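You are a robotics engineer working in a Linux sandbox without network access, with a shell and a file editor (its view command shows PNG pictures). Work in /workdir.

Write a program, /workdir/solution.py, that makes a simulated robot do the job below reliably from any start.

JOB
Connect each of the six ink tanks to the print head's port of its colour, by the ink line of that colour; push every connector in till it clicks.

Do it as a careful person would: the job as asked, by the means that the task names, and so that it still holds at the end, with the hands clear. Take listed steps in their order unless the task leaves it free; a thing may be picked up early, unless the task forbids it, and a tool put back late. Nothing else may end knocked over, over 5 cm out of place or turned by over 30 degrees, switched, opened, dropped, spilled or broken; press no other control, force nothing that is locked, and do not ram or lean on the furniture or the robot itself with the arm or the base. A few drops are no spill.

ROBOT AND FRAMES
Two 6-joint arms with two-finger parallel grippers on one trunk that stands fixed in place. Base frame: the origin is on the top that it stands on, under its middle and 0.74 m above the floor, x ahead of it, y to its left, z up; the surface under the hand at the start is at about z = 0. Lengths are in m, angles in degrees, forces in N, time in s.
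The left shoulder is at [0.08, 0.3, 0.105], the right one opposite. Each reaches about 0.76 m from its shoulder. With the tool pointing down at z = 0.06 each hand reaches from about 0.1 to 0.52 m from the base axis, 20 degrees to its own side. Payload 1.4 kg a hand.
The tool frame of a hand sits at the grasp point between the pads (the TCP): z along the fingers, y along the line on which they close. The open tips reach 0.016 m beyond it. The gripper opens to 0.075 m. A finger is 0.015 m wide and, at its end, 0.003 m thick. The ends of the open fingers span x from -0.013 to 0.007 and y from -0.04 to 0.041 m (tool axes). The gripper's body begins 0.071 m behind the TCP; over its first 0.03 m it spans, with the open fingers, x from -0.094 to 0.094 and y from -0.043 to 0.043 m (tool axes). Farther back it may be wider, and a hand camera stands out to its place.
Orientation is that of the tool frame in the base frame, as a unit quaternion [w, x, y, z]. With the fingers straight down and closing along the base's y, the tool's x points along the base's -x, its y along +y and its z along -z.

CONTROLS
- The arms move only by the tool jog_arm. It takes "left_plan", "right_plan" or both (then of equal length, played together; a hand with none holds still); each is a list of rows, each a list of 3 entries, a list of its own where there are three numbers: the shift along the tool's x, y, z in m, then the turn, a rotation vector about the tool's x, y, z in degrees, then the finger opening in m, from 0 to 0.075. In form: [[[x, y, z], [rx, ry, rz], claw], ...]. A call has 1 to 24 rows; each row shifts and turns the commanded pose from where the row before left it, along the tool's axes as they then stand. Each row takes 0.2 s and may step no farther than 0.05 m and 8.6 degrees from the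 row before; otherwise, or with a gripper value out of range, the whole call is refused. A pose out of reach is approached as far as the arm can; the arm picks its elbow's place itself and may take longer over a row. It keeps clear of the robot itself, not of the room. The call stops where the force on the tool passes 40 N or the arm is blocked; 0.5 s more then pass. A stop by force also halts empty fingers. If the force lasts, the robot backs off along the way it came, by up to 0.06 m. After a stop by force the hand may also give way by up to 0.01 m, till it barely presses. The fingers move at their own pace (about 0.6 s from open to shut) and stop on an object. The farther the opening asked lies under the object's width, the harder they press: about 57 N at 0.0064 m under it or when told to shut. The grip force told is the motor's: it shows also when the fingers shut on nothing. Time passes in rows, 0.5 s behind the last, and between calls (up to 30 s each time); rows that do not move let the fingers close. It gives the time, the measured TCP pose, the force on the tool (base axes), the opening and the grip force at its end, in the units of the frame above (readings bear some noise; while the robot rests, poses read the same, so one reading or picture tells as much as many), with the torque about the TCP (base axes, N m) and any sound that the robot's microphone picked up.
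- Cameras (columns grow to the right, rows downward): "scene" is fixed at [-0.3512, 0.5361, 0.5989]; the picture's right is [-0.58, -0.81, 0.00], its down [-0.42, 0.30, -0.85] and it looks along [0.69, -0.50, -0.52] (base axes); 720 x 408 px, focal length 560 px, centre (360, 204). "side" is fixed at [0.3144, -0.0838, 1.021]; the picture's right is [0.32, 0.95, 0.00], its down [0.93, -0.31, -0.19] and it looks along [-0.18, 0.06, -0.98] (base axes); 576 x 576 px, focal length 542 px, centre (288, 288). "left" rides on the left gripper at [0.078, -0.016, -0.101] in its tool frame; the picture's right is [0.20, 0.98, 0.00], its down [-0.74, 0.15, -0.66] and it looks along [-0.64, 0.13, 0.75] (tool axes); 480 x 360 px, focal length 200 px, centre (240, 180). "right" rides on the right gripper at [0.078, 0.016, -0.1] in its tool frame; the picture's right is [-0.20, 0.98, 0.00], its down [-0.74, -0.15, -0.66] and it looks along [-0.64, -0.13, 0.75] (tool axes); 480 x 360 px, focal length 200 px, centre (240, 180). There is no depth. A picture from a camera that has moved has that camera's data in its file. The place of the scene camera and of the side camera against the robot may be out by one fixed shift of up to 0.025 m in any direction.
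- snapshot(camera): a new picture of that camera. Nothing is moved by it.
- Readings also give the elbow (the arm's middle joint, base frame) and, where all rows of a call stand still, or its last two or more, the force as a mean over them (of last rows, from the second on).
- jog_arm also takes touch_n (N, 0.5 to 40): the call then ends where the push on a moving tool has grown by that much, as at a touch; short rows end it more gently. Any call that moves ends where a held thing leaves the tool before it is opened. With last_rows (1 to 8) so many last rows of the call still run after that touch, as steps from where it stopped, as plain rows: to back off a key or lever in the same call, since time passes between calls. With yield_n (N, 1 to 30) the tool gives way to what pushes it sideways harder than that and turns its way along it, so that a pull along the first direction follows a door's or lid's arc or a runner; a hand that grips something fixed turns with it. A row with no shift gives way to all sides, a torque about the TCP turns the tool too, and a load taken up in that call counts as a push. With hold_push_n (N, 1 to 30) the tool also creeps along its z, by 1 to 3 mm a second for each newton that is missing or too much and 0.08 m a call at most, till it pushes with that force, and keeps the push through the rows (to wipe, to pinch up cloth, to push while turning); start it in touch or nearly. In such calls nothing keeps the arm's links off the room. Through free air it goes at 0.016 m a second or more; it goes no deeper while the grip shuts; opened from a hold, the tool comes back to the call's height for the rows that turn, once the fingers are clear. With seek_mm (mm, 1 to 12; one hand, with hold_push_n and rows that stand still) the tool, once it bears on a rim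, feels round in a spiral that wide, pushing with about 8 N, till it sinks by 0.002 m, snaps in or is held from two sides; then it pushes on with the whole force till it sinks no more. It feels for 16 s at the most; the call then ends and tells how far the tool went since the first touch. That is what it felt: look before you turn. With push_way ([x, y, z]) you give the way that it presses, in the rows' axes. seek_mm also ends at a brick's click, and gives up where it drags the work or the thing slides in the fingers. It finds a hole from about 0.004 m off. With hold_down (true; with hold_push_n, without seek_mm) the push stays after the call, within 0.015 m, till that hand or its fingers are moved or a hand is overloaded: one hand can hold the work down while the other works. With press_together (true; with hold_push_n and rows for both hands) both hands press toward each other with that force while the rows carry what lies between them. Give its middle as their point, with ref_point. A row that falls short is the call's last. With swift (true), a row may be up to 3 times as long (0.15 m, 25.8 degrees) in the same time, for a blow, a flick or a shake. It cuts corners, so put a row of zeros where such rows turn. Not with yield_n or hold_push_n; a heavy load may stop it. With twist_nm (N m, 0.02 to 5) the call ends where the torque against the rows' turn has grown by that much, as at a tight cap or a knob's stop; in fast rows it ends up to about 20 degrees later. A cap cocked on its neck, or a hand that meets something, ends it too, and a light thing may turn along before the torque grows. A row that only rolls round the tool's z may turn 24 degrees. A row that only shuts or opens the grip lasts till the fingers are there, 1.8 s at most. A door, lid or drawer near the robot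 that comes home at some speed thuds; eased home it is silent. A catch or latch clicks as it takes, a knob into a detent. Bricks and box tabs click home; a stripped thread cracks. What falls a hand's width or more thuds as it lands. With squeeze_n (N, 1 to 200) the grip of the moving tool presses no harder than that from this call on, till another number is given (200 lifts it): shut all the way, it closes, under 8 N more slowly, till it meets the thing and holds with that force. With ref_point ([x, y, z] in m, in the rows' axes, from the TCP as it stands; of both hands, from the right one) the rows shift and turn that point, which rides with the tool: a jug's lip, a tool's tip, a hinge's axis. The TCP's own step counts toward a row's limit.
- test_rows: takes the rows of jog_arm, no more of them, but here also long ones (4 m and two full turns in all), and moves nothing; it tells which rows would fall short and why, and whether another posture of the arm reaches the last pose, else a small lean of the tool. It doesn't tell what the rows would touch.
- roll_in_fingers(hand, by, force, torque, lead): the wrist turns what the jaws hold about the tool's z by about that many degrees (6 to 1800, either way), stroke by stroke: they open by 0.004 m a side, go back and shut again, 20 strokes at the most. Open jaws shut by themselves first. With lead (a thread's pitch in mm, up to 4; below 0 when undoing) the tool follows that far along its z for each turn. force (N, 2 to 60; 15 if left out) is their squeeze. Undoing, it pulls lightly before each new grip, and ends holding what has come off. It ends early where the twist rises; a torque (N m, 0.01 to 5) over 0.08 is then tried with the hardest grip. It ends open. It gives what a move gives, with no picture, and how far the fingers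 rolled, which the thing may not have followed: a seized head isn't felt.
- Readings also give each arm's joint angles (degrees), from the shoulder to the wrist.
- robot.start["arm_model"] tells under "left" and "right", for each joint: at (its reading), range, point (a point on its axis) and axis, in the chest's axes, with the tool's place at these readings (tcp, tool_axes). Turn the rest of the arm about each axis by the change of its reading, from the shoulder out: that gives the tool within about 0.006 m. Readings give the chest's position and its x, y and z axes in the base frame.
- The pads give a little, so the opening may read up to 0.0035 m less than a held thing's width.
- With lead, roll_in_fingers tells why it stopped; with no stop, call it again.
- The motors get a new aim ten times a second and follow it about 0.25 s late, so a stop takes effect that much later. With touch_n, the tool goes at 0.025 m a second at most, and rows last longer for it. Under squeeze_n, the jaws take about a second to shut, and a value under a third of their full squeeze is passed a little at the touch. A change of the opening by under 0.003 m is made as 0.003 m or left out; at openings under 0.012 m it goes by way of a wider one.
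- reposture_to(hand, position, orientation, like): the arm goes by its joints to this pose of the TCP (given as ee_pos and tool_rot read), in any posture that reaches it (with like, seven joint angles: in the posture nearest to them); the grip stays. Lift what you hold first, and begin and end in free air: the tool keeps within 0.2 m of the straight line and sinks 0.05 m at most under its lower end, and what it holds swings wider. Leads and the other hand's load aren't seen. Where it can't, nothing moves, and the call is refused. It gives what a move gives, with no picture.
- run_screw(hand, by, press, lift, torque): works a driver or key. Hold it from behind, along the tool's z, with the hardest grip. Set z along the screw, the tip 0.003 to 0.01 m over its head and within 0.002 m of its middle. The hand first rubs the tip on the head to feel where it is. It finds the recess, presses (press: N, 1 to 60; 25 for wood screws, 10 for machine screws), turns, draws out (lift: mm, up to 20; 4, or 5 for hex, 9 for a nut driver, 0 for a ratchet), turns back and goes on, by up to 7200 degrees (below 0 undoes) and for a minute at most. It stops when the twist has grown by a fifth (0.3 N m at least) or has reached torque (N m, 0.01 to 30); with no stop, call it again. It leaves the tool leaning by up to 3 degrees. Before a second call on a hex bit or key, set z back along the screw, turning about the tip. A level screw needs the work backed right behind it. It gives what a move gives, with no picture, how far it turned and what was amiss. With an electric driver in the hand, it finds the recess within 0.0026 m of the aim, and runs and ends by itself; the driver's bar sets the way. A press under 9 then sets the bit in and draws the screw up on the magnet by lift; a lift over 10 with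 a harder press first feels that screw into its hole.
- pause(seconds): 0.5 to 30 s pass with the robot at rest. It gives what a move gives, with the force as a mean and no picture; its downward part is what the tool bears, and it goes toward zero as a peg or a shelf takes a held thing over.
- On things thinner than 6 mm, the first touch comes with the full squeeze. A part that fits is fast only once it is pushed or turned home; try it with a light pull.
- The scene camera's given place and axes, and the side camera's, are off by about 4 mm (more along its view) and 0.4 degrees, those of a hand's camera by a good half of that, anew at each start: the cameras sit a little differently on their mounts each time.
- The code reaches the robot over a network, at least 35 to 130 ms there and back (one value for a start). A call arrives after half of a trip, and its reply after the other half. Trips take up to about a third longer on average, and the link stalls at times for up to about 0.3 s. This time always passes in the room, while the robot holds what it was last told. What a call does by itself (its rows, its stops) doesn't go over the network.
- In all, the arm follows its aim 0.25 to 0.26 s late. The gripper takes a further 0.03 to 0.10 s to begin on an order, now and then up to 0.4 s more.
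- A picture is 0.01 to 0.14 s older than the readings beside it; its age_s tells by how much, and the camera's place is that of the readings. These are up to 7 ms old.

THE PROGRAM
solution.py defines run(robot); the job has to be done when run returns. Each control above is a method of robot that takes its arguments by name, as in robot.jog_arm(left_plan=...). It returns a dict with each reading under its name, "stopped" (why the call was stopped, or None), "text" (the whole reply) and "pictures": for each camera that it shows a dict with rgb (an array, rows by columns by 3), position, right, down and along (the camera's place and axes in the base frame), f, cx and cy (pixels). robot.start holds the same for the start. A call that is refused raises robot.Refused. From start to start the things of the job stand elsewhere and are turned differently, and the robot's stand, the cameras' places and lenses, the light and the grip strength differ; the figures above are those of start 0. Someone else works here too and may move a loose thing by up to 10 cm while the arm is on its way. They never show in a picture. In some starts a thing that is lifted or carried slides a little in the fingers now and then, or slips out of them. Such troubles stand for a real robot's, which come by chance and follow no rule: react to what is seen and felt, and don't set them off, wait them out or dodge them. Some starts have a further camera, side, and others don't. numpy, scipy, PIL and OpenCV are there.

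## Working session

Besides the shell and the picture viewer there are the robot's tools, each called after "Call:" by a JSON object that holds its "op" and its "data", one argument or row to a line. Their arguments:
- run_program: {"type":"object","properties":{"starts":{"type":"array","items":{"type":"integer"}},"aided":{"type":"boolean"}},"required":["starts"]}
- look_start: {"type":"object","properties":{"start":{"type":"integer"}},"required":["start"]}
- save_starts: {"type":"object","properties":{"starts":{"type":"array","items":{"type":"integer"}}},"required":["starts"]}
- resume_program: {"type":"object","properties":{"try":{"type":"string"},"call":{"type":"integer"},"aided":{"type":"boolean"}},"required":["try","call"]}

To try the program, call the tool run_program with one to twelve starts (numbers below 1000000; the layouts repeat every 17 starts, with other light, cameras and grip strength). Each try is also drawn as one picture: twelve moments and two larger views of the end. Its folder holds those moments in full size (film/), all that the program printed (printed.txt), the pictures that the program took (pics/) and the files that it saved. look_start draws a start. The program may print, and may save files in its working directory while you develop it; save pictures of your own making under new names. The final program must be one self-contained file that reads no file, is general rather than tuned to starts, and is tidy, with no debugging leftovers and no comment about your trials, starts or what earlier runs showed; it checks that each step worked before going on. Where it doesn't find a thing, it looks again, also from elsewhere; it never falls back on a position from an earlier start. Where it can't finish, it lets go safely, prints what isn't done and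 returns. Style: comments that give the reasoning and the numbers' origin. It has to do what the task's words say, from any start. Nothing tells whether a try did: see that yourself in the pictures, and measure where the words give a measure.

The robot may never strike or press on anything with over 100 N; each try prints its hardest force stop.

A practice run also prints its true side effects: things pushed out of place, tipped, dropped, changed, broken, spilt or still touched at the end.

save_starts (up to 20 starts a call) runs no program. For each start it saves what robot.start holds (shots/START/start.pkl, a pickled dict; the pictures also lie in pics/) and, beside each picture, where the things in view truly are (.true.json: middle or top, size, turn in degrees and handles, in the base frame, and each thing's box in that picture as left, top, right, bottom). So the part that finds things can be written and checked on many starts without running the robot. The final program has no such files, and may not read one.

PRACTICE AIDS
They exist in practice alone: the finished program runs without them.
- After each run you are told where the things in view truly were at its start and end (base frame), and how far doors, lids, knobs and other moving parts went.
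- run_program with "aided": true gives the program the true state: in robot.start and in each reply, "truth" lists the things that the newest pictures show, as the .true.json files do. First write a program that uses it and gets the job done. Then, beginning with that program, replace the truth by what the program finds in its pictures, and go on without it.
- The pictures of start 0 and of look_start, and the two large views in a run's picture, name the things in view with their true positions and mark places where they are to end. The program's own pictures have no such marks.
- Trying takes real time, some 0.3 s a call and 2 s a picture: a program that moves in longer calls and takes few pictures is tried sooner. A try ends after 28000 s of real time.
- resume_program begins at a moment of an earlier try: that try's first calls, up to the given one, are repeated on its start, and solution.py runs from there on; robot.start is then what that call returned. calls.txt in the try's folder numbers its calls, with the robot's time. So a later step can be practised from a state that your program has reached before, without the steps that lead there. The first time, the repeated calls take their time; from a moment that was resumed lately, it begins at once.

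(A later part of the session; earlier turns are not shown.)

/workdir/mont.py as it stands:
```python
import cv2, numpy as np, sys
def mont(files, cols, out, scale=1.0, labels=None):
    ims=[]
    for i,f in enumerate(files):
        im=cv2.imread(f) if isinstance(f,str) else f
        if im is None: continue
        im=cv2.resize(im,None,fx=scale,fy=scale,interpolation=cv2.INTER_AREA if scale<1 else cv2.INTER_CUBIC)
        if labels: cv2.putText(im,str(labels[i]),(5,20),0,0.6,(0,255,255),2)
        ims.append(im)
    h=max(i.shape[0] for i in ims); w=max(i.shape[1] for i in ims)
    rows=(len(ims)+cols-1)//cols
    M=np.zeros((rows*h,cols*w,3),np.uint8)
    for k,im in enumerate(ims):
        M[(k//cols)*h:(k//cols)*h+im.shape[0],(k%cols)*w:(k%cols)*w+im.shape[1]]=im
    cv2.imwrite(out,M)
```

Call:
{"op": "run_program", "data": {
  "starts": [120,121,122,124,125,127,128,129,130,131,133,134]
}}

```text
start 120: the program ran to its end; ended at 894 s after 641 calls; force stops 0; side effects: none; picture: runs/017_start120/film.png
truly, at the start (base frame, m): yellow ink line middle [0.164, -0.073, 0.003]; yellow connector middle [0.18, 0.179, 0.008], turned -4.0 degrees; yellow connector middle [0.147, -0.326, 0.008], turned -4.0 degrees; green ink line middle [0.339, 0.146, 0.004]; green connector middle [0.322, 0.398, 0.008], turned 4.0 degrees; green connector middle [0.372, -0.104, 0.008], turned 14.0 degrees; cyan ink line middle [0.255, 0.087, 0.003]; cyan connector middle [0.266, 0.34, 0.008], turned -3.0 degrees; cyan connector middle [0.244, -0.165, 0.008], turned -3.0 degrees; orange ink line middle [0.292, 0.008, 0.004]; orange connector middle [0.279, 0.26, 0.008], turned 3.0 degrees; orange connector middle [0.303, -0.243, 0.008], turned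 -6.0 degrees; black ink line middle [0.292, -0.051, 0.003]; black connector middle [0.325, 0.2, 0.008], turned -7.0 degrees; black connector middle [0.266, -0.301, 0.008], turned 0.0 degrees; magenta ink line middle [0.347, 0.019, 0.003]
truly, at the end (base frame, m): yellow ink line middle [0.34, 0.003, 0.022]; yellow connector middle [0.428, 0.188, 0.04], turned -89.0 degrees; yellow connector middle [0.426, -0.188, 0.04], turned 90.0 degrees; green ink line middle [0.342, -0.059, 0.02]; green connector middle [0.428, 0.05, 0.04], turned -91.0 degrees; green connector middle [0.427, -0.234, 0.04], turned 90.0 degrees; cyan ink line middle [0.343, 0.085, 0.021]; cyan connector middle [0.428, 0.28, 0.04], turned -89.0 degrees; cyan connector middle [0.428, -0.096, 0.04], turned 89.0 degrees; orange ink line middle [0.342, -0.093, 0.021]; orange connector middle [0.428, 0.096, 0.04], turned -90.0 degrees; orange connector middle [0.428, -0.28, 0.04], turned 90.0 degrees; black ink line middle [0.315, -0.006, 0.016]; black connector middle [0.427, 0.142, 0.04], turned -90.0 degrees; black connector middle [0.428, -0.142, 0.04], turned 91.0 degrees; magenta ink line middle [0.316, 0.087, 0.014]
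All twelve connectors are home.

start 121: the program ran to its end; ended at 880 s after 687 calls; force stops 0; side effects: none; picture: runs/017_start121/film.png
truly, at the start (base frame, m): yellow ink line middle [0.205, -0.174, 0.004]; yellow connector middle [0.192, 0.078, 0.008], turned 0.0 degrees; yellow connector middle [0.205, -0.426, 0.008], turned 1.0 degrees; green ink line middle [0.209, -0.006, 0.003]; green connector middle [0.236, 0.244, 0.008], turned -2.0 degrees; green connector middle [0.164, -0.252, 0.008], turned 0.0 degrees; cyan ink line middle [0.268, -0.154, 0.003]; cyan connector middle [0.246, 0.098, 0.008], turned 5.0 degrees; cyan connector middle [0.291, -0.406, 0.008], turned 5.0 degrees; orange ink line middle [0.292, 0.025, 0.003]; orange connector middle [0.302, 0.278, 0.008], turned -2.0 degrees; orange connector middle [0.282, -0.227, 0.008], turned -2.0 degrees; black ink line middle [0.339, -0.107, 0.003]; black connector middle [0.32, 0.145, 0.008], turned 4.0 degrees; black connector middle [0.36, -0.359, 0.008], turned 7.0 degrees; magenta ink line middle [0.359, -0.013, 0.003]
truly, at the end (base frame, m): yellow ink line middle [0.341, -0.051, 0.026]; yellow connector middle [0.428, 0.138, 0.04], turned -89.0 degrees; yellow connector middle [0.428, -0.238, 0.04], turned 90.0 degrees; green ink line middle [0.315, -0.136, 0.018]; green connector middle [0.428, 0.0, 0.04], turned -90.0 degrees; green connector middle [0.427, -0.284, 0.04], turned 90.0 degrees; cyan ink line middle [0.344, 0.038, 0.022]; cyan connector middle [0.428, 0.23, 0.04], turned -90.0 degrees; cyan connector middle [0.428, -0.146, 0.04], turned 90.0 degrees; orange ink line middle [0.344, -0.136, 0.02]; orange connector middle [0.428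, 0.046, 0.04], turned -90.0 degrees; orange connector middle [0.427, -0.33, 0.04], turned 89.0 degrees; black ink line middle [0.321, -0.033, 0.015]; black connector middle [0.428, 0.092, 0.04], turned -90.0 degrees; black connector middle [0.428, -0.192, 0.04], turned 90.0 degrees; magenta ink line middle [0.323, 0.022, 0.014]
All twelve connectors are home.

start 122: the program ran to its end; ended at 947 s after 698 calls; force stops 0; side effects: none; picture: runs/017_start122/film.png
truly, at the start (base frame, m): yellow ink line middle [0.162, -0.032, 0.003]; yellow connector middle [0.179, 0.221, 0.008], turned -4.0 degrees; yellow connector middle [0.146, -0.284, 0.008], turned -4.0 degrees; green ink line middle [0.211, -0.029, 0.003]; green connector middle [0.213, 0.224, 0.008], turned 0.0 degrees; green connector middle [0.21, -0.282, 0.008], turned 0.0 degrees; cyan ink line middle [0.289, -0.102, 0.003]; cyan connector middle [0.275, 0.151, 0.008], turned 3.0 degrees; cyan connector middle [0.306, -0.354, 0.008], turned 3.0 degrees; orange ink line middle [0.301, 0.017, 0.003]; orange connector middle [0.295, 0.269, 0.008], turned 0.0 degrees; orange connector middle [0.28, -0.232, 0.008], turned -19.0 degrees; black ink line middle [0.355, -0.095, 0.003]; black connector middle [0.354, 0.158, 0.008], turned 0.0 degrees; black connector middle [0.357, -0.348, 0.008], turned 0.0 degrees; magenta ink line middle [0.366, 0.022, 0.003]
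truly, at the end (base frame, m): yellow ink line middle [0.339, 0.001, 0.028]; yellow connector middle [0.428, 0.188, 0.04], turned -89.0 degrees; yellow connector middle [0.428, -0.188, 0.041], turned 88.0 degrees; green ink line middle [0.315, -0.091, 0.017]; green connector middle [0.428, 0.05, 0.04], turned -90.0 degrees; green connector middle [0.428, -0.234, 0.04], turned 90.0 degrees; cyan ink line middle [0.343, 0.088, 0.019]; cyan connector middle [0.428, 0.28, 0.04], turned -89.0 degrees; cyan connector middle [0.428, -0.096, 0.04], turned 89.0 degrees; orange ink line middle [0.342, -0.09, 0.021]; orange connector middle [0.428, 0.096, 0.04], turned -90.0 degrees; orange connector middle [0.428, -0.28, 0.04], turned 90.0 degrees; black ink line middle [0.319, 0.01, 0.014]; black connector middle [0.428, 0.142, 0.04], turned -90.0 degrees; black connector middle [0.428, -0.142, 0.04], turned 90.0 degrees; magenta ink line middle [0.316, 0.084, 0.015]
All twelve connectors are home.

start 124: the program ran to its end; ended at 819 s after 616 calls; force stops 0; side effects: none; picture: runs/017_start124/film.png
truly, at the start (base frame, m): yellow ink line middle [0.168, 0.081, 0.003]; yellow connector middle [0.148, 0.333, 0.008], turned 5.0 degrees; yellow connector middle [0.188, -0.172, 0.008], turned 5.0 degrees; green ink line middle [0.213, -0.033, 0.003]; green connector middle [0.211, 0.22, 0.008], turned 0.0 degrees; green connector middle [0.214, -0.286, 0.008], turned 0.0 degrees; cyan ink line middle [0.264, -0.074, 0.003]; cyan connector middle [0.267, 0.179, 0.008], turned -1.0 degrees; cyan connector middle [0.261, -0.327, 0.008], turned -1.0 degrees; orange ink line middle [0.305, 0.046, 0.003]; orange connector middle [0.332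, 0.297, 0.008], turned -6.0 degrees; orange connector middle [0.279, -0.206, 0.008], turned -6.0 degrees; black ink line middle [0.324, -0.053, 0.003]; black connector middle [0.335, 0.2, 0.008], turned -3.0 degrees; black connector middle [0.313, -0.306, 0.008], turned -3.0 degrees; magenta ink line middle [0.371, -0.042, 0.003]
truly, at the end (base frame, m): yellow ink line middle [0.34, 0.001, 0.026]; yellow connector middle [0.428, 0.188, 0.039], turned -90.0 degrees; yellow connector middle [0.428, -0.188, 0.04], turned 89.0 degrees; green ink line middle [0.313, -0.091, 0.017]; green connector middle [0.428, 0.05, 0.04], turned -90.0 degrees; green connector middle [0.426, -0.234, 0.04], turned 90.0 degrees; cyan ink line middle [0.34, 0.092, 0.025]; cyan connector middle [0.428, 0.28, 0.04], turned -89.0 degrees; cyan connector middle [0.428, -0.096, 0.04], turned 90.0 degrees; orange ink line middle [0.341, -0.091, 0.022]; orange connector middle [0.428, 0.096, 0.04], turned -89.0 degrees; orange connector middle [0.427, -0.28, 0.04], turned 89.0 degrees; black ink line middle [0.316, 0.002, 0.015]; black connector middle [0.428, 0.142, 0.04], turned -90.0 degrees; black connector middle [0.428, -0.142, 0.04], turned 90.0 degrees; magenta ink line middle [0.316, 0.086, 0.015]
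All twelve connectors are home.

start 125: the program ran to its end; ended at 813 s after 619 calls; force stops 0; side effects: none; picture: runs/017_start125/film.png
truly, at the start (base frame, m): yellow ink line middle [0.236, -0.166, 0.003]; yellow connector middle [0.221, 0.086, 0.008], turned 9.0 degrees; yellow connector middle [0.234, -0.419, 0.008], turned -1.0 degrees; green ink line middle [0.187, -0.02, 0.003]; green connector middle [0.161, 0.232, 0.008], turned 6.0 degrees; green connector middle [0.212, -0.271, 0.008], turned 6.0 degrees; cyan ink line middle [0.254, -0.042, 0.003]; cyan connector middle [0.243, 0.211, 0.008], turned 4.0 degrees; cyan connector middle [0.262, -0.295, 0.008], turned 2.0 degrees; orange ink line middle [0.321, 0.091, 0.003]; orange connector middle [0.346, 0.343, 0.008], turned -5.0 degrees; orange connector middle [0.273, -0.156, 0.008], turned -18.0 degrees; black ink line middle [0.313, -0.122, 0.003]; black connector middle [0.34, 0.129, 0.008], turned -4.0 degrees; black connector middle [0.274, -0.372, 0.008], turned -8.0 degrees; magenta ink line middle [0.355, -0.029, 0.003]
truly, at the end (base frame, m): yellow ink line middle [0.341, -0.051, 0.025]; yellow connector middle [0.428, 0.138, 0.04], turned -89.0 degrees; yellow connector middle [0.427, -0.238, 0.04], turned 89.0 degrees; green ink line middle [0.314, -0.141, 0.019]; green connector middle [0.428, 0.0, 0.04], turned -90.0 degrees; green connector middle [0.428, -0.284, 0.04], turned 90.0 degrees; cyan ink line middle [0.342, 0.041, 0.023]; cyan connector middle [0.428, 0.23, 0.04], turned -90.0 degrees; cyan connector middle [0.428, -0.146, 0.04], turned 89.0 degrees; orange ink line middle [0.341, -0.136, 0.023]; orange connector middle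 [0.428, 0.046, 0.04], turned -90.0 degrees; orange connector middle [0.427, -0.33, 0.041], turned 90.0 degrees; black ink line middle [0.316, -0.046, 0.015]; black connector middle [0.427, 0.092, 0.04], turned -90.0 degrees; black connector middle [0.428, -0.192, 0.04], turned 90.0 degrees; magenta ink line middle [0.315, 0.036, 0.016]
All twelve connectors are home.

start 127: the program ran to its end; ended at 817 s after 623 calls; force stops 0; side effects: none; picture: runs/017_start127/film.png
truly, at the start (base frame, m): yellow ink line middle [0.175, -0.131, 0.003]; yellow connector middle [0.125, 0.117, 0.008], turned 11.0 degrees; yellow connector middle [0.224, -0.379, 0.008], turned 11.0 degrees; green ink line middle [0.202, -0.008, 0.003]; green connector middle [0.185, 0.244, 0.008], turned 4.0 degrees; green connector middle [0.22, -0.261, 0.008], turned 4.0 degrees; cyan ink line middle [0.262, -0.03, 0.003]; cyan connector middle [0.266, 0.223, 0.008], turned -1.0 degrees; cyan connector middle [0.259, -0.283, 0.008], turned -1.0 degrees; orange ink line middle [0.303, 0.088, 0.003]; orange connector middle [0.305, 0.341, 0.008], turned 0.0 degrees; orange connector middle [0.301, -0.165, 0.008], turned 0.0 degrees; black ink line middle [0.346, -0.1, 0.003]; black connector middle [0.319, 0.152, 0.008], turned 4.0 degrees; black connector middle [0.377, -0.351, 0.008], turned 7.0 degrees; magenta ink line middle [0.357, 0.03, 0.003]
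truly, at the end (base frame, m): yellow ink line middle [0.34, 0.0, 0.027]; yellow connector middle [0.428, 0.188, 0.04], turned -90.0 degrees; yellow connector middle [0.428, -0.188, 0.04], turned 90.0 degrees; green ink line middle [0.314, -0.091, 0.018]; green connector middle [0.428, 0.05, 0.04], turned -90.0 degrees; green connector middle [0.428, -0.234, 0.04], turned 90.0 degrees; cyan ink line middle [0.343, 0.089, 0.023]; cyan connector middle [0.428, 0.28, 0.04], turned -90.0 degrees; cyan connector middle [0.428, -0.096, 0.04], turned 90.0 degrees; orange ink line middle [0.341, -0.085, 0.022]; orange connector middle [0.428, 0.096, 0.04], turned -89.0 degrees; orange connector middle [0.427, -0.28, 0.04], turned 89.0 degrees; black ink line middle [0.318, 0.008, 0.014]; black connector middle [0.428, 0.142, 0.04], turned -90.0 degrees; black connector middle [0.428, -0.142, 0.04], turned 90.0 degrees; magenta ink line middle [0.317, 0.08, 0.016]
All twelve connectors are home.

start 128: the program ran to its end; ended at 1135 s after 820 calls; force stops 4, the hardest at 41 N; side effects: none; picture: runs/017_start128/film.png
truly, at the start (base frame, m): yellow ink line middle [0.177, 0.094, 0.003]; yellow connector middle [0.186, 0.347, 0.008], turned -1.0 degrees; yellow connector middle [0.147, -0.156, 0.008], turned -14.0 degrees; green ink line middle [0.195, -0.006, 0.003]; green connector middle [0.217, 0.246, 0.008], turned -5.0 degrees; green connector middle [0.171, -0.257, 0.008], turned -9.0 degrees; cyan ink line middle [0.255, 0.094, 0.003]; cyan connector middle [0.265, 0.347, 0.008], turned -2.0 degrees; cyan connector middle [0.244, -0.159, 0.008], turned -2.0 degrees; orange ink line middle [0.302, 0.049, 0.003]; orange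 connector middle [0.298, 0.302, 0.008], turned 1.0 degrees; orange connector middle [0.305, -0.204, 0.008], turned 1.0 degrees; black ink line middle [0.34, -0.028, 0.003]; black connector middle [0.314, 0.223, 0.008], turned 6.0 degrees; black connector middle [0.367, -0.28, 0.008], turned 6.0 degrees; magenta ink line middle [0.365, 0.107, 0.003]
truly, at the end (base frame, m): yellow ink line middle [0.338, 0.052, 0.026]; yellow connector middle [0.427, 0.238, 0.04], turned -89.0 degrees; yellow connector middle [0.428, -0.138, 0.04], turned 90.0 degrees; green ink line middle [0.314, -0.038, 0.017]; green connector middle [0.428, 0.1, 0.04], turned -90.0 degrees; green connector middle [0.428, -0.184, 0.039], turned 90.0 degrees; cyan ink line middle [0.343, 0.141, 0.022]; cyan connector middle [0.428, 0.33, 0.04], turned -89.0 degrees; cyan connector middle [0.428, -0.046, 0.04], turned 90.0 degrees; orange ink line middle [0.341, -0.037, 0.022]; orange connector middle [0.427, 0.146, 0.04], turned -89.0 degrees; orange connector middle [0.428, -0.23, 0.04], turned 89.0 degrees; black ink line middle [0.32, 0.068, 0.016]; black connector middle [0.426, 0.192, 0.04], turned -90.0 degrees; black connector middle [0.428, -0.092, 0.04], turned 90.0 degrees; magenta ink line middle [0.314, 0.139, 0.016]
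All twelve connectors are home.

start 129: the program ran to its end; ended at 815 s after 607 calls; force stops 0; side effects: none; picture: runs/017_start129/film.png
truly, at the start (base frame, m): yellow ink line middle [0.158, -0.185, 0.003]; yellow connector middle [0.161, 0.068, 0.008], turned -1.0 degrees; yellow connector middle [0.154, -0.438, 0.008], turned -1.0 degrees; green ink line middle [0.202, -0.067, 0.003]; green connector middle [0.189, 0.186, 0.008], turned 3.0 degrees; green connector middle [0.215, -0.319, 0.008], turned 2.0 degrees; cyan ink line middle [0.243, -0.148, 0.003]; cyan connector middle [0.269, 0.104, 0.008], turned -6.0 degrees; cyan connector middle [0.217, -0.399, 0.008], turned -7.0 degrees; orange ink line middle [0.288, -0.029, 0.004]; orange connector middle [0.295, 0.223, 0.008], turned -2.0 degrees; orange connector middle [0.308, -0.279, 0.008], turned 2.0 degrees; black ink line middle [0.305, -0.162, 0.003]; black connector middle [0.328, 0.088, 0.008], turned 3.0 degrees; black connector middle [0.282, -0.413, 0.008], turned -5.0 degrees; magenta ink line middle [0.368, -0.162, 0.003]
truly, at the end (base frame, m): yellow ink line middle [0.34, -0.1, 0.022]; yellow connector middle [0.427, 0.088, 0.04], turned -90.0 degrees; yellow connector middle [0.428, -0.288, 0.04], turned 90.0 degrees; green ink line middle [0.314, -0.192, 0.017]; green connector middle [0.428, -0.05, 0.04], turned -90.0 degrees; green connector middle [0.428, -0.334, 0.04], turned 90.0 degrees; cyan ink line middle [0.343, -0.012, 0.018]; cyan connector middle [0.428, 0.18, 0.04], turned -90.0 degrees; cyan connector middle [0.428, -0.196, 0.04], turned 89.0 degrees; orange ink line middle [0.341, -0.185, 0.021]; orange connector middle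 [0.428, -0.004, 0.04], turned -90.0 degrees; orange connector middle [0.428, -0.38, 0.04], turned 89.0 degrees; black ink line middle [0.33, -0.11, 0.019]; black connector middle [0.428, 0.042, 0.04], turned -90.0 degrees; black connector middle [0.428, -0.242, 0.04], turned 90.0 degrees; magenta ink line middle [0.325, -0.028, 0.013]
All twelve connectors are home.

start 130: the program ran to its end; ended at 1028 s after 730 calls; force stops 0; side effects: none; picture: runs/017_start130/film.png
truly, at the start (base frame, m): yellow ink line middle [0.17, 0.06, 0.003]; yellow connector middle [0.159, 0.312, 0.008], turned 3.0 degrees; yellow connector middle [0.181, -0.193, 0.008], turned 3.0 degrees; green ink line middle [0.219, 0.151, 0.003]; green connector middle [0.215, 0.404, 0.008], turned 1.0 degrees; green connector middle [0.223, -0.102, 0.008], turned 1.0 degrees; cyan ink line middle [0.269, 0.011, 0.003]; cyan connector middle [0.243, 0.262, 0.008], turned 6.0 degrees; cyan connector middle [0.296, -0.241, 0.008], turned 6.0 degrees; orange ink line middle [0.296, 0.196, 0.003]; orange connector middle [0.28, 0.449, 0.008], turned 4.0 degrees; orange connector middle [0.312, -0.056, 0.008], turned 4.0 degrees; black ink line middle [0.341, -0.021, 0.005]; black connector middle [0.358, 0.229, 0.008], turned 5.0 degrees; black connector middle [0.371, -0.261, 0.008], turned 29.0 degrees; magenta ink line middle [0.345, 0.132, 0.003]
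truly, at the end (base frame, m): yellow ink line middle [0.341, 0.098, 0.023]; yellow connector middle [0.428, 0.288, 0.041], turned -90.0 degrees; yellow connector middle [0.428, -0.088, 0.04], turned 89.0 degrees; green ink line middle [0.314, 0.009, 0.015]; green connector middle [0.428, 0.15, 0.04], turned -90.0 degrees; green connector middle [0.427, -0.134, 0.04], turned 90.0 degrees; cyan ink line middle [0.343, 0.193, 0.019]; cyan connector middle [0.428, 0.38, 0.04], turned -89.0 degrees; cyan connector middle [0.428, 0.004, 0.04], turned 90.0 degrees; orange ink line middle [0.342, 0.008, 0.022]; orange connector middle [0.427, 0.196, 0.04], turned -89.0 degrees; orange connector middle [0.428, -0.18, 0.04], turned 89.0 degrees; black ink line middle [0.359, 0.118, 0.021]; black connector middle [0.428, 0.242, 0.04], turned -90.0 degrees; black connector middle [0.428, -0.042, 0.04], turned 89.0 degrees; magenta ink line middle [0.33, 0.178, 0.015]
All twelve connectors are home.

start 131: the program ran to its end; ended at 775 s after 640 calls; force stops 0; side effects: none; picture: runs/017_start131/film.png
truly, at the start (base frame, m): yellow ink line middle [0.151, -0.253, 0.003]; yellow connector middle [0.199, -0.004, 0.008], turned -11.0 degrees; yellow connector middle [0.102, -0.501, 0.008], turned -11.0 degrees; green ink line middle [0.214, -0.112, 0.003]; green connector middle [0.207, 0.141, 0.008], turned 2.0 degrees; green connector middle [0.222, -0.365, 0.008], turned 2.0 degrees; cyan ink line middle [0.297, -0.296, 0.003]; cyan connector middle [0.261, -0.046, 0.008], turned 4.0 degrees; cyan connector middle [0.333, -0.546, 0.008], turned 8.0 degrees; orange ink line middle [0.277, -0.19, 0.004]; orange connector middle [0.271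, 0.062, 0.008], turned 5.0 degrees; orange connector middle [0.295, -0.438, 0.008], turned 20.0 degrees; black ink line middle [0.315, -0.279, 0.004]; black connector middle [0.339, -0.028, 0.008], turned -1.0 degrees; black connector middle [0.278, -0.527, 0.008], turned -1.0 degrees; magenta ink line middle [0.356, -0.189, 0.003]
truly, at the end (base frame, m): yellow ink line middle [0.359, -0.187, 0.022]; yellow connector middle [0.428, -0.012, 0.04], turned -90.0 degrees; yellow connector middle [0.427, -0.388, 0.04], turned 89.0 degrees; green ink line middle [0.327, -0.301, 0.015]; green connector middle [0.428, -0.15, 0.04], turned -90.0 degrees; green connector middle [0.427, -0.434, 0.04], turned 90.0 degrees; cyan ink line middle [0.362, -0.117, 0.026]; cyan connector middle [0.428, 0.079, 0.04], turned -88.0 degrees; cyan connector middle [0.428, -0.296, 0.039], turned 90.0 degrees; orange ink line middle [0.348, -0.286, 0.022]; orange connector middle [0.428, -0.104, 0.04], turned 90.0 degrees; orange connector middle [0.428, -0.48, 0.04], turned -90.0 degrees; black ink line middle [0.335, -0.199, 0.014]; black connector middle [0.428, -0.058, 0.04], turned -91.0 degrees; black connector middle [0.427, -0.342, 0.04], turned 90.0 degrees; magenta ink line middle [0.327, -0.09, 0.015]
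All twelve connectors are home.

start 133: the program ran to its end; ended at 862 s after 641 calls; force stops 0; side effects: none; picture: runs/017_start133/film.png
truly, at the start (base frame, m): yellow ink line middle [0.208, -0.225, 0.003]; yellow connector middle [0.173, 0.026, 0.008], turned 9.0 degrees; yellow connector middle [0.244, -0.475, 0.008], turned 8.0 degrees; green ink line middle [0.183, -0.13, 0.003]; green connector middle [0.151, 0.121, 0.008], turned 7.0 degrees; green connector middle [0.216, -0.381, 0.008], turned 7.0 degrees; cyan ink line middle [0.256, -0.026, 0.003]; cyan connector middle [0.267, 0.227, 0.008], turned -2.0 degrees; cyan connector middle [0.245, -0.278, 0.008], turned -2.0 degrees; orange ink line middle [0.372, 0.016, 0.003]; orange connector middle [0.389, 0.269, 0.008], turned -4.0 degrees; orange connector middle [0.352, -0.236, 0.008], turned -4.0 degrees; black ink line middle [0.324, -0.082, 0.004]; black connector middle [0.316, 0.17, 0.008], turned -2.0 degrees; black connector middle [0.337, -0.334, 0.008], turned 0.0 degrees; magenta ink line middle [0.321, -0.113, 0.003]
truly, at the end (base frame, m): yellow ink line middle [0.343, -0.109, 0.022]; yellow connector middle [0.428, 0.088, 0.04], turned -89.0 degrees; yellow connector middle [0.428, -0.288, 0.04], turned 89.0 degrees; green ink line middle [0.313, -0.187, 0.016]; green connector middle [0.427, -0.05, 0.04], turned -90.0 degrees; green connector middle [0.427, -0.334, 0.04], turned 90.0 degrees; cyan ink line middle [0.34, -0.009, 0.022]; cyan connector middle [0.427, 0.18, 0.039], turned -90.0 degrees; cyan connector middle [0.428, -0.196, 0.04], turned 89.0 degrees; orange ink line middle [0.345, -0.187, 0.018]; orange connector middle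 [0.427, -0.004, 0.04], turned -89.0 degrees; orange connector middle [0.427, -0.38, 0.04], turned 89.0 degrees; black ink line middle [0.324, -0.107, 0.016]; black connector middle [0.428, 0.042, 0.04], turned -90.0 degrees; black connector middle [0.428, -0.242, 0.04], turned 90.0 degrees; magenta ink line middle [0.315, -0.012, 0.016]
All twelve connectors are home.

start 134: the program ran to its end; ended at 784 s after 577 calls; force stops 0; side effects: none; picture: runs/017_start134/film.png
truly, at the start (base frame, m): yellow ink line middle [0.17, -0.215, 0.003]; yellow connector middle [0.137, 0.036, 0.008], turned 7.0 degrees; yellow connector middle [0.203, -0.466, 0.008], turned 7.0 degrees; green ink line middle [0.183, -0.036, 0.003]; green connector middle [0.147, 0.214, 0.008], turned 8.0 degrees; green connector middle [0.219, -0.287, 0.008], turned 8.0 degrees; cyan ink line middle [0.26, -0.158, 0.003]; cyan connector middle [0.242, 0.094, 0.008], turned 4.0 degrees; cyan connector middle [0.278, -0.411, 0.008], turned 4.0 degrees; orange ink line middle [0.305, -0.041, 0.004]; orange connector middle [0.319, 0.197, 0.008], turned 18.0 degrees; orange connector middle [0.285, -0.274, 0.008], turned 26.0 degrees; black ink line middle [0.301, -0.09, 0.003]; black connector middle [0.274, 0.162, 0.008], turned 6.0 degrees; black connector middle [0.327, -0.341, 0.008], turned 6.0 degrees; magenta ink line middle [0.37, -0.136, 0.003]
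truly, at the end (base frame, m): yellow ink line middle [0.34, -0.1, 0.026]; yellow connector middle [0.428, 0.088, 0.04], turned -90.0 degrees; yellow connector middle [0.428, -0.288, 0.04], turned 89.0 degrees; green ink line middle [0.314, -0.192, 0.018]; green connector middle [0.428, -0.05, 0.04], turned -90.0 degrees; green connector middle [0.427, -0.334, 0.04], turned 90.0 degrees; cyan ink line middle [0.341, -0.011, 0.023]; cyan connector middle [0.428, 0.18, 0.04], turned -90.0 degrees; cyan connector middle [0.427, -0.196, 0.04], turned 90.0 degrees; orange ink line middle [0.342, -0.192, 0.023]; orange connector middle [0.428, -0.004, 0.04], turned -90.0 degrees; orange connector middle [0.426, -0.38, 0.04], turned 89.0 degrees; black ink line middle [0.315, -0.104, 0.014]; black connector middle [0.427, 0.042, 0.04], turned -90.0 degrees; black connector middle [0.428, -0.242, 0.04], turned 90.0 degrees; magenta ink line middle [0.315, -0.009, 0.014]
All twelve connectors are home.
```

```bash
cd /workdir; python3 lg.py runs/017_start131 runs/017_start128 runs/017_start130 runs/017_start122; for d in runs/017_*; do echo $d $(grep -c snap $d/dev.txt) $(grep -c PLUGGED $d/dev.txt) $(grep -c ' choose' $d/dev.txt) $(grep 'seat' $d/dev.txt | awk '{print $4}' | tr '\n' ' '); done
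```

```text
== runs/017_start131
boxes [0.437 -0.027 0.020 0.443 -0.357 0.014] 12 loose 0 [-0.3 0.4 0.2] [-2.9 -1.3 -3.3]
magenta 0 plug rank 3.9 cost 1.0 [0.343 0.068] 92 ('r', ([0., 43.])) tg 0.0 t 66 # 16 |sT 1.2 d0.6 d-0. g14.0 ~4 ~4 ~2 L <entered [4.7 -0. -1.3]>!17 OK
magenta 1 plug rank 3.9 cost 0.0 [0.357 -0.391] -79 ('r', ([0., 43.])) tg 0.0 t 127 # 21 |sT 2.7 d0.8 d0.9 g15.2 g15.2
cyan 1 plug rank 4.3 cost 0.0 [0.338 -0.538] -81 ('r', ([0., 43.])) tg 0.0 t 152 # 24 |sT 2.6 d0.4 d-1.7 g14.0 ~3 ~3 ~3 L <entered [5.5 -0.7 -2.1]>!14 OK
orange 0 plug rank 2.4 cost 0.0 [0.272 0.065] 96 ('r', ([0., 43.])) tg 0.0 t 203 # 29 |sT 4.9 d-0.3 d-0.1 g15.2 g15.2
green 0 plug rank 3.3 cost 0.0 [0.201 0.140] 93 ('r', ([0., 43.])) tg 0.0 t 237 # 32 |sT 8.9 d0.9 d0.1 g14.0 ~4 ~3 ~5 L <entered [6.5 -0. -1.]>!11 OK
green 1 plug rank 2.9 cost 0.0 [0.227 -0.424] -61 ('r', ([0., 43.])) tg 0.0 t 300 # 37 |sT 0.2 d1.3 d0.1 g14.0 ~2 ~3 ~4 L <entered [5.2 1.7 -1.6]>!14 OK
yellow 1 plug rank 3.2 cost 0.0 [0.105 -0.497] -101 ('r', ([0., 43.])) tg 0.0 t 345 # 41 |sT 1.8 d0.1 d0.8 g14.0 ~3 ~3 ~2 L <entered [7.8 1.1 -0.9]>!8 OK
yellow 0 plug rank 4.5 cost 0.0 [0.199 0.011] 97 ('r', ([0., 43.])) tg 0.0 t 391 # 46 |sT 6.5 d0.4 d0.1 g14.0 ~3 ~3 ~3 L <entered [6.5 0. -0.9]>!14 OK
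magenta 1 plug rank 2.1 cost 4.0 [0.357 -0.388] -74 ('r', ([0., 43.])) tg 0.0 t 436 # 50 |sF 2.5 d-0. d-1.2 g15.2 g14.4 ~4 ~5 ~2 L <entered [5.5 -0.7 -0.8]>!14 OK
black 0 plug rank 1.5 cost 0.0 [0.337 -0.024] 91 ('r', ([0., 43.])) tg 1.0 t 483 # 54 |sT 4.1 d-1. d-0.2 g14.0 ~2 ~2 ~3 L <entered [5.1 0.9 -1.4]>!11 OK
black 1 plug rank 0.5 cost 0.0 [0.281 -0.475] -89 ('r', ([0., 43.])) tg 0.0 t 533 # 60 |sT 3.8 d0.9 d-1.1 g15.2 g15.2
cyan 0 plug rank 2.1 cost 1.0 [0.251 0.035] 92 ('r', ([0., 43.])) tg 0.0 t 565 # 64 |sT 3.1 d-0.4 d1.5 g14.0 ~3 ~3 ~4 L <entered [6.5 -1. -1.4]>!11 OK
orange 1 plug rank 2.7 cost 0.0 [0.300 -0.424] -71 ('r', ([0., 43.])) tg 1.0 t 608 # 68 |sT 10.7 d-0.5 d0.9 g14.0 ~2 ~3 ~3 L <entered [5.8 0.3 -1.3]>!11 OK
orange 0 plug rank 0.0 cost 0.0 [0.305 -0.033] 104 ('r', ([0., 43.])) tg 0.0 t 666 # 74 |sT 3.7 d1.3 d1. g15.2 g14.4 ~2 ~3 ~4 L <entered [5.1 -0.1 -1.8]>!14 OK
black 1 plug rank 1.0 cost 4.0 [0.286 -0.449] -99 ('r', ([0., 43.])) tg 0.0 t 714 # 78 |sT 3.4 d0.6 d-0.2 g14.4 ~2 ~4 ~3 L <entered [6.2 1. -0.5]>!14 OK
seat 0c -1.0/.90 0m 1.0/.90 0y 0.0/.92 0b 1.0/.87 0o 1.0/.90 0g 0.0/.84 1m -1.0/.89 1c 1.0/.91 1b 1.0/.88 1y 0.0/.93 1g 1.0/.87 1o 0.0/.90 <end t 775.4>
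== runs/017_start128
boxes [0.426 0.219 0.012 0.430 -0.109 0.013] 12 loose 0 [0. 1.8 1.6] [-1.5 0.2 -0.6]
orange 0 plug rank 0.7 cost 0.8 [0.283 0.304] 91 ('l', ([-8., 43.])) tg 0.0 t 66 # 16 |sT 0.6 d0.2 d-0.2 g13.7 ~3 ~3 ~1 L <entered [6.1 2. -1.1]>!11 OK
cyan 1 plug rank 0.0 cost 1.0 [0.235 -0.153] -92 ('l', ([0., 43.])) tg 0.0 t 132 # 21 |sT 4.3 d-0.4 d-1. g14.1 ~4 ~3 ~5 L <entered [5.3 0.5 -0.4]>!14 OK
green 0 plug rank 0.0 cost 1.0 [0.203 0.245] 85 ('r', ([0., 43.])) tg 0.0 t 192 # 26 |sT 2.6 d-0.5 d-2.6 g14.4 ~6 ~4 ~1 L <entered [5.7 -0.1 -0.7]>!11 OK
black 0 move rank 0.0 cost 3.7 [0.302 0.225] 96 ('l', ([0., 0.])) (([0.3 , 0.285]), 75) tg 0.0 t 247 # 31 |sT 2.1 d-0.1 d1.4 g14.1 ~5 ~3 d-0.1
black 0 plug rank 0.0 cost 0.8 [0.303 0.286] 83 ('l', ([-8., 43.])) tg 0.0 t 298 # 35 |sT 5.4 d0.3 d0.5 g14.1 ~2 ~2 ~2 L <entered [6. 0. -0.9]> ~4 L <entered [6.9 1.8 -3.5]> <STOP stopped in row 2 (left hand): the force on the tool passed its limit at 41 N (the rea>!11 OK
cyan 0 plug rank 0.3 cost 0.0 [0.248 0.369] 89 ('l', ([0., 43.])) tg 0.0 t 446 # 47 |sT 2.1 d-0.3 d0.1 g14.8 ~3 ~4 ~2 L <entered [6.1 0.3 -0.6]>!17 OK
black 1 plug rank 0.1 cost 0.8 [0.349 -0.211] -74 ('r', ([8., 43.])) tg 0.0 t 504 # 51 |sT 0.7 d0.1 d1.8 g14.4 ~3 ~4 ~3 L <entered [5.6 0.2 -1.4]>!17 OK
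magenta 1 plug rank 0.9 cost 0.0 [0.353 -0.139] -88 ('l', ([0., 43.])) tg 0.7 t 564 # 55 |sT 2.8 d0. d0.3 g13.7 ~4 ~3 ~2 L <entered [5.3 0.6 -1.2]>!14 OK
orange 1 plug rank 0.0 cost 0.0 [0.296 -0.227] -65 ('r', ([0., 43.])) tg 0.0 t 623 # 60 |sT 6.8 d0.3 d0.8 g14.1 ~2 ~3 ~3 L <entered [6.7 -0.4 -0.5]>!11 OK
magenta 0 plug rank 0.0 cost 0.8 [0.357 0.401] 76 ('l', ([-8., 43.])) tg 0.0 t 672 # 64 |sT 3.2 d0.4 d0.3 g14.1 ~4 ~4 ~3 L <entered [5.9 0.7 -0.1]>!11 OK
yellow 0 move rank 0.0 cost 3.2 [0.167 0.350] 90 ('l', ([0., 0.])) (([0.2 , 0.350]), 90) tg 0.0 t 716 # 68 |sT 4.5 d0.4 d0.2 g14.1 ~2 ~3 d0.7
yellow 0 plug rank 0.0 cost 0.0 [0.202 0.348] 88 ('l', ([0., 43.])) tg 0.0 t 760 # 72 |sT 6.0 d-0.6 d-0.3 g14.1 ~2 ~4 ~3 L <entered [5. 0.9 -1.6]>!11 OK
yellow 1 plug rank 1.1 cost 1.0 [0.136 -0.136] -107 ('l', ([0., 43.])) tg 0.0 t 814 # 77 |sT 9.9 d1.1 d0.5 g14.1 ~4 ~4 ~3 L <entered [8.3 1.4 7.1]> <STOP stopped in row 3 (left hand): the force on the tool passed its limit at 40 N (the rea> <STOP stopped in row 7 (left hand): the force on the tool passed its limit at 40 N (the rea> ~4 L <entered [8.3 2.6 1.6]> <STOP stopped in row 2 (left hand): the force on the tool passed its limit at 40 N (the rea> <spare ((0.617988927093546), ([0.3 , -0.166, 0.007]), (0.0))> ~5 d2.5
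yellow 1 plug rank 0.0 cost 0.0 [0.294 -0.168] -39 ('r', ([0., 43.])) tg 0.0 t 955 # 83 |sT 2.2 d-0.1 d0.6 g14.1 ~2 ~3 ~3 L <entered [6.6 -0.9 -1.6]>!11 OK
green 1 move rank 0.0 cost 4.4 [0.162 -0.292] -104 ('r', ([180., -15.])) (([0.26 , -0.322]), -75) tg 0.0 t 995 # 87 |sF 23.5
green 1 move rank 1.0 cost 8.2 [0.163 -0.270] -104 ('l', ([0., 40.])) (([0.24 , -0.270]), -45) tg 0.0 t 1004 # 89 |sT 7.4 d0.9 d0.1 g14.1 ~5 ~4 d-1.5
green 1 plug rank 1.0 cost 1.0 [0.237 -0.270] -62 ('r', ([0., 43.])) tg 0.0 t 1057 # 92 |sT 2.1 d-0.6 d0.2 g14.1 ~3 ~3 ~4 L <entered [6.4 -0.3 -1.1]>!11 OK
seat 0c -1.0/.90 0m 0.0/.90 0y 1.0/.94 0b 3.0/.89 0b 2.0/.91 0o 2.0/.90 0g 0.0/.87 1m 0.0/.90 1c 0.0/.90 1b 1.0/.87 1y 0.0/.92 1g 1.0/.87 1o 0.0/.90 <end t 1134.9>
== runs/017_start130
boxes [0.451 0.260 -0.012 0.447 -0.068 -0.01] 12 loose 0 [-0.9 0.2 1.6] [-0.1 1.3 -0.2]
cyan 1 plug rank 5.2 cost 0.0 [0.301 -0.241] -84 ('l', ([0., 43.])) tg 0.0 t 71 # 16 |sT 3.1 d-0.8 d-0.1 g13.7 ~3 ~4 ~3 L <entered [5. 0.6 0.]>!14 OK
black 1 plug rank 3.7 cost 0.0 [0.372 -0.261] -61 ('r', ([0., 43.])) tg 0.0 t 138 # 21 |sT 4.7 d0.2 d-0.7 g13.7 ~4 ~3 ~1 L <entered [5.7 0.1 -0.2]>!14 OK
magenta 1 plug rank 1.2 cost 0.0 [0.377 -0.122] -88 ('l', ([0., 43.])) tg 0.0 t 204 # 26 |sT 2.1 d0.1 d0.5 g13.7 ~4 ~4 ~3 L <entered [4.9 -0.2 0.4]>!14 OK
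magenta 0 plug rank 2.5 cost 0.0 [0.323 0.415] 91 ('l', ([0., 43.])) tg 0.0 t 255 # 31 |sT 1.1 d0.1 d-0.8 g13.7 ~3 ~3 ~2 L <entered [4.7 -0.9 -0.4]>!14 OK
green 1 plug rank 1.3 cost 1.0 [0.230 -0.100] -90 ('l', ([0., 43.])) tg 0.0 t 309 # 35 |sT 3.3 d0.9 d0.2 g14.0 ~2 ~2 ~3 L <entered [5.2 0.5 -1.]>!8 OK
orange 1 move rank 0.6 cost 4.4 [0.322 -0.058] -85 ('r', ([180., 0.])) (([0.32 , -0.058]), -30) tg 0.0 t 359 # 40 |sT 4.6 d-0.1 d-0.1 g1.7
cyan 0 plug rank 2.6 cost 0.0 [0.251 0.334] 69 ('l', ([0., 43.])) tg 0.0 t 389 # 43 |sT 3.3 d1.6 d0.4 g13.7 ~2 ~3 ~3 L <entered [5.7 -0.4 -1.4]>!14 OK
yellow 1 plug rank 2.2 cost 1.0 [0.186 -0.204] -88 ('l', ([0., 43.])) tg 0.0 t 454 # 47 |sT 7.7 d1.5 d0.9 g14.0 ~5 ~3 ~2 L <entered [7.7 0.4 -0.1]>!11 OK
orange 1 plug rank 3.0 cost 3.4 [0.353 -0.051] -74 ('r', ([24., 43.])) tg 0.0 t 512 # 52 |sT 2.5 d0. d0.5 g13.7 ~5 ~3 ~1 L <entered [6.9 0.5 0.4]>!11 OK
orange 0 plug rank 0.0 cost 2.4 [0.290 0.240] 88 ('l', ([-24., 43.])) tg 0.0 t 571 # 57 |sT 3.0 d-0.9 d1.2 g13.7 ~1 ~3 ~2 L <entered [7.8 0.2 -0.6]>!8 OK
black 0 move rank 0.9 cost 6.4 [0.363 0.262] 136 ('l', ([-165., 20.])) (([0.32 , 0.382]), 90) tg 0.9 t 620 # 61 |sT 2.5 d-0.4 d-0.9 g13.7 ~3 ~3 d-0.6
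black 0 plug rank 0.0 cost 0.0 [0.323 0.378] 99 ('l', ([0., 43.])) tg 0.0 t 659 # 64 |sF 2.7 d0.6 d-0.6 g13.7 ~2 ~3 ~2 L <entered [7.1 0.6 -0.3]>!11 OK
green 0 move rank 2.7 cost 4.2 [0.181 0.242] 99 ('l', ([180., 0.])) (([0.26 , 0.272]), 60) tg 1.0 t 712 # 68 |sT 7.2 d0.5 d0.8 g4.5
yellow 0 move rank 1.4 cost 7.0 [0.166 0.287] 109 ('r', ([0., 40.])) (([0.26 , 0.287]), 60) tg 0.0 t 734 # 71 |sT 3.0 d22.9S d12.2
green 0 move rank 3.6 cost 7.2 [0.187 0.263] 103 ('l', ([180., -15.])) (([0.26 , 0.263]), 45) tg 1.0 t 775 # 74 |sT 2.6 d0.6 d0.2 g14.0 ~3 ~1 d-0.1
green 0 plug rank 0.0 cost 0.8 [0.258 0.265] 79 ('l', ([-8., 43.])) tg 0.0 t 816 # 77 |sT 2.0 d0.2 d1.2 g13.7 ~1 ~4 ~1 L <entered [5.7 0.7 0.2]>!14 OK
yellow 0 move rank 1.0 cost 9.8 [0.161 0.286] 110 ('r', ([0., 40.])) (([0.26 , 0.286]), 60) tg 0.0 t 866 # 81 |sT 3.9 d-0.2 d16.2
yellow 0 move rank 2.0 cost 10.9 [0.166 0.281] 106 ('l', ([165., -15.])) (([0.3 , 0.341]), 90) tg 0.0 t 909 # 84 |sT 3.0 d-0.3 d0.1 g14.3 ~2 ~4 d-0.3
yellow 0 plug rank 0.0 cost 0.0 [0.299 0.339] 91 ('l', ([0., 43.])) tg 0.0 t 947 # 87 |sT 2.4 d-1. d0.8 g13.7 ~3 ~3 ~2 L <entered [5.2 0. -1.1]>!14 OK
seat 0c -1.0/.88 0m 0.0/.89 0y -3.0/.92 0b 0.0/.89 0o 1.0/.90 0g -1.0/.84 1m -1.0/.87 1c 0.0/.89 1b 1.0/.88 1y 0.0/.92 1g 2.0/.86 1o 0.0/.90 <end t 1027.8>
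== runs/017_start122
boxes [0.425 0.175 0.027 0.434 -0.153 0.027] 12 loose 0 [-0.9 -0.6 -2.1] [0.9 0.1 -1.5]
cyan 1 plug rank 4.5 cost 0.0 [0.304 -0.346] -85 ('r', ([0., 43.])) tg 0.0 t 68 # 16 |sT 4.6 d-0. d-0.3 g13.7 ~3 ~3 ~2 L <entered [7. -0.8 -0.7]>!14 OK
green 0 plug rank 3.2 cost 1.0 [0.197 0.225] 91 ('r', ([0., 43.])) tg 0.0 t 140 # 21 |sT 13.0 d2.4 d2.1 g14.2 ~8 ~3 ~4 L <entered [7.3 0.2 -0.6]>!14 OK
black 0 plug rank 4.1 cost 1.0 [0.339 0.165] 90 ('r', ([0., 43.])) tg 1.0 t 199 # 26 |sT 0.5 d-1. d0.4 g13.8 ~5 ~3 ~2 L <entered [6.4 -0.9 0.4]>!14 OK
black 1 plug rank 1.7 cost 0.0 [0.348 -0.276] -76 ('r', ([0., 43.])) tg 0.0 t 277 # 37 |sT 2.4 d0.6 d0. g14.5 ~4 ~3 ~2 L <entered [6.1 -0.6 -1.4]>!14 OK
orange 0 plug rank 1.2 cost 1.0 [0.281 0.283] 85 ('l', ([-8., 43.])) tg 0.0 t 323 # 41 |sT 9.2 d-0.9 d-0.2 g13.8 ~3 ~3 ~4 L <entered [6.3 1.3 -0.2]>!14 OK
magenta 0 plug rank 0.0 cost 1.6 [0.350 0.283] 91 ('l', ([-16., 43.])) tg 0.0 t 388 # 46 |sT 0.7 d-1.3 d0.1 g13.8 ~2 ~2 ~2 L <entered [5.2 0.1 -1.5]>!14 OK
cyan 0 plug rank 0.0 cost 0.8 [0.262 0.253] 76 ('l', ([-8., 43.])) tg 0.0 t 447 # 51 |sT 35.6 |sT 1.6 d0.9 d-0.8 g14.2 ~1 ~3 ~2 L <entered [4.9 0.2 -1.6]>!14 OK
magenta 1 plug rank 0.0 cost 0.8 [0.355 -0.186] -76 ('r', ([8., 43.])) tg 0.0 t 507 # 56 |sT 3.5 d0.3 d1. g14.5 ~4 ~3 ~3 L <entered [7.1 -0.7 -0.4]>!11 OK
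yellow 0 move rank 0.0 cost 4.1 [0.160 0.226] 89 ('l', ([180., -15.])) (([0.22 , 0.346]), 90) tg 0.0 t 555 # 60 |sT 6.8 d-0.4 d0.9 g14.0 ~2 ~2 d0.8
yellow 0 plug rank 0.0 cost 0.0 [0.220 0.343] 89 ('l', ([0., 43.])) tg 0.0 t 617 # 64 |sT 5.4 d0.9 d1. g13.7 ~2 ~3 ~3 L <entered [5.5 -0.1 -3.2]>!17 OK
orange 1 move rank 0.0 cost 4.6 [0.279 -0.166] -115 ('r', ([180., 0.])) (([0.3 , -0.226]), -45) tg 0.0 t 690 # 69 |sT 2.1 d1.1 d0.8 g13.9 ~2 ~3 d0.4
orange 1 plug rank 0.0 cost 1.6 [0.298 -0.243] -85 ('r', ([16., 43.])) tg 0.0 t 729 # 72 |sT 2.9 d-0.1 d0. g13.9 ~3 ~3 ~2 L <entered [6.9 0.2 -0.8]>!17 OK
green 1 plug rank 0.0 cost 0.8 [0.205 -0.321] -85 ('r', ([8., 43.])) tg 0.0 t 779 # 76 |sT 6.7 d-0.8 d0.5 g14.0 ~2 ~3 ~2 L <entered [7.5 -0.8 -0.6]>!14 OK
yellow 1 move rank 0.0 cost 4.7 [0.158 -0.156] -92 ('r', ([180., 0.])) (([0.34 , -0.216]), -60) tg 0.0 t 828 # 80 |sT 3.8 d0.6 d1.2 g13.9 ~2 ~3 d0.6
yellow 1 plug rank 1.0 cost 0.8 [0.318 -0.222] -76 ('r', ([8., 43.])) tg 1.0 t 868 # 83 |sT 3.5 d-0.6 d0.2 g14.5 ~2 ~2 ~2 L <entered [6.2 -0.5 -2.1]>!14 OK
seat 0c 0.0/.91 0m 0.0/.90 0y 0.0/.93 0b 1.0/.91 0o 0.0/.93 0g 0.0/.87 1m -1.0/.90 1c 0.0/.91 1b 1.0/.86 1y -3.0/.89 1g 0.0/.80 1o -2.0/.85 <end t 946.6>
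runs/017_start120 12 12 15 -3.0 -1.0 -1.0 1.0 0.0 -1.0 -1.0 -1.0 -1.0 1.0 1.0 -1.0
runs/017_start121 12 12 17 -1.0 1.0 0.0 1.0 0.0 0.0 0.0 -1.0 0.0 -1.0 0.0 0.0
runs/017_start122 12 12 15 0.0 0.0 0.0 1.0 0.0 0.0 -1.0 0.0 1.0 -3.0 0.0 -2.0
runs/017_start124 12 12 14 0.0 0.0 1.0 1.0 0.0 0.0 0.0 -1.0 1.0 0.0 2.0 1.0
runs/017_start125 12 12 13 -2.0 0.0 -1.0 1.0 -1.0 0.0 0.0 0.0 2.0 1.0 -1.0 0.0
runs/017_start127 12 12 13 -1.0 0.0 -1.0 1.0 0.0 0.0 -1.0 0.0 1.0 -1.0 0.0 0.0
runs/017_start128 12 12 17 -1.0 0.0 1.0 3.0 2.0 2.0 0.0 0.0 0.0 1.0 0.0 1.0 0.0
runs/017_start129 12 12 13 -2.0 -1.0 1.0 1.0 -1.0 0.0 -1.0 0.0 1.0 -1.0 0.0 -1.0
runs/017_start130 12 12 19 -1.0 0.0 -3.0 0.0 1.0 -1.0 -1.0 0.0 1.0 0.0 2.0 0.0
runs/017_start131 12 12 15 -1.0 1.0 0.0 1.0 1.0 0.0 -1.0 1.0 1.0 0.0 1.0 0.0
runs/017_start133 12 12 15 1.0 0.0 0.0 1.0 1.0 1.0 -1.0 -1.0 1.0 0.0 2.0 0.0
runs/017_start134 12 12 12 0.0 1.0 1.0 1.0 0.0 0.0 2.0 1.0 0.0 0.0 1.0 2.0
```

View /workdir/runs/017_start131/film.png

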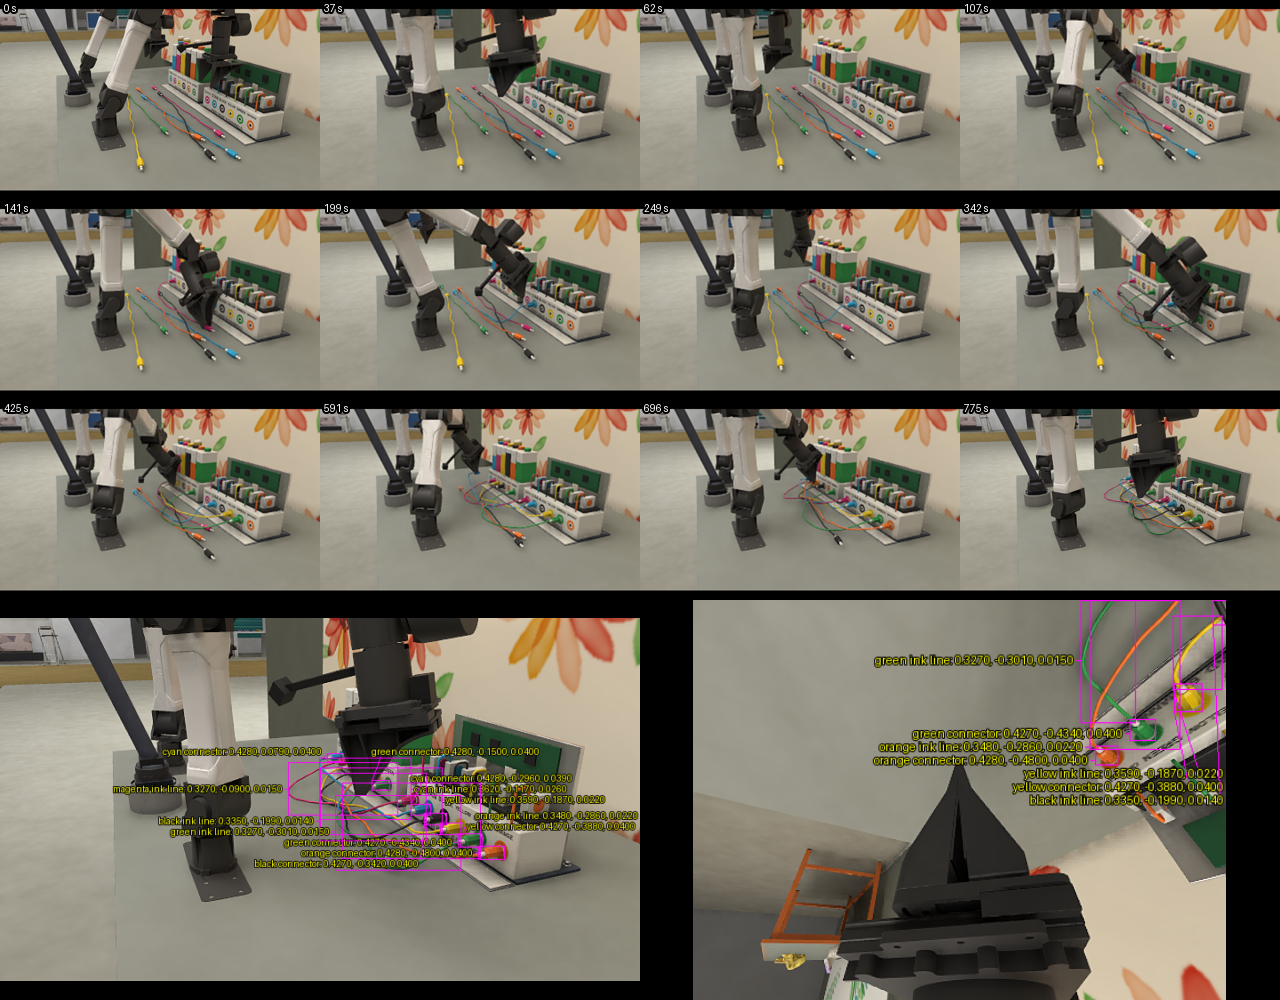

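```bash
cd /workdir && cp -r src src_v5 && cp solution.py v5_solution.py && cat sh.py && python3 sh.py 2 1 017_start131:22,23,30,31,61,62
```

```text
# usage: sh.py scale crop(0/1) run:idx,idx run:idx ...
import sys,pickle,cv2
from mont import *
sc=float(sys.argv[1]); crop=int(sys.argv[2]); ims=[];labs=[]
for a in sys.argv[3:]:
    r,idx=a.split(':'); L=pickle.load(open('runs/'+r+'/shots.pkl','rb'))['shots']
    for i in eval('['+idx+']'):
        if i<len(L): ims.append((L[i]['rgb'][70:220,150:350] if crop else L[i]['rgb'][:270])[...,::-1].copy()); labs.append(f"{r[-3:]} {i} {L[i]['tag']}")
mont(ims,int(1700//(ims[0].shape[1]*sc)),'viz/a.png',sc,labs)
```

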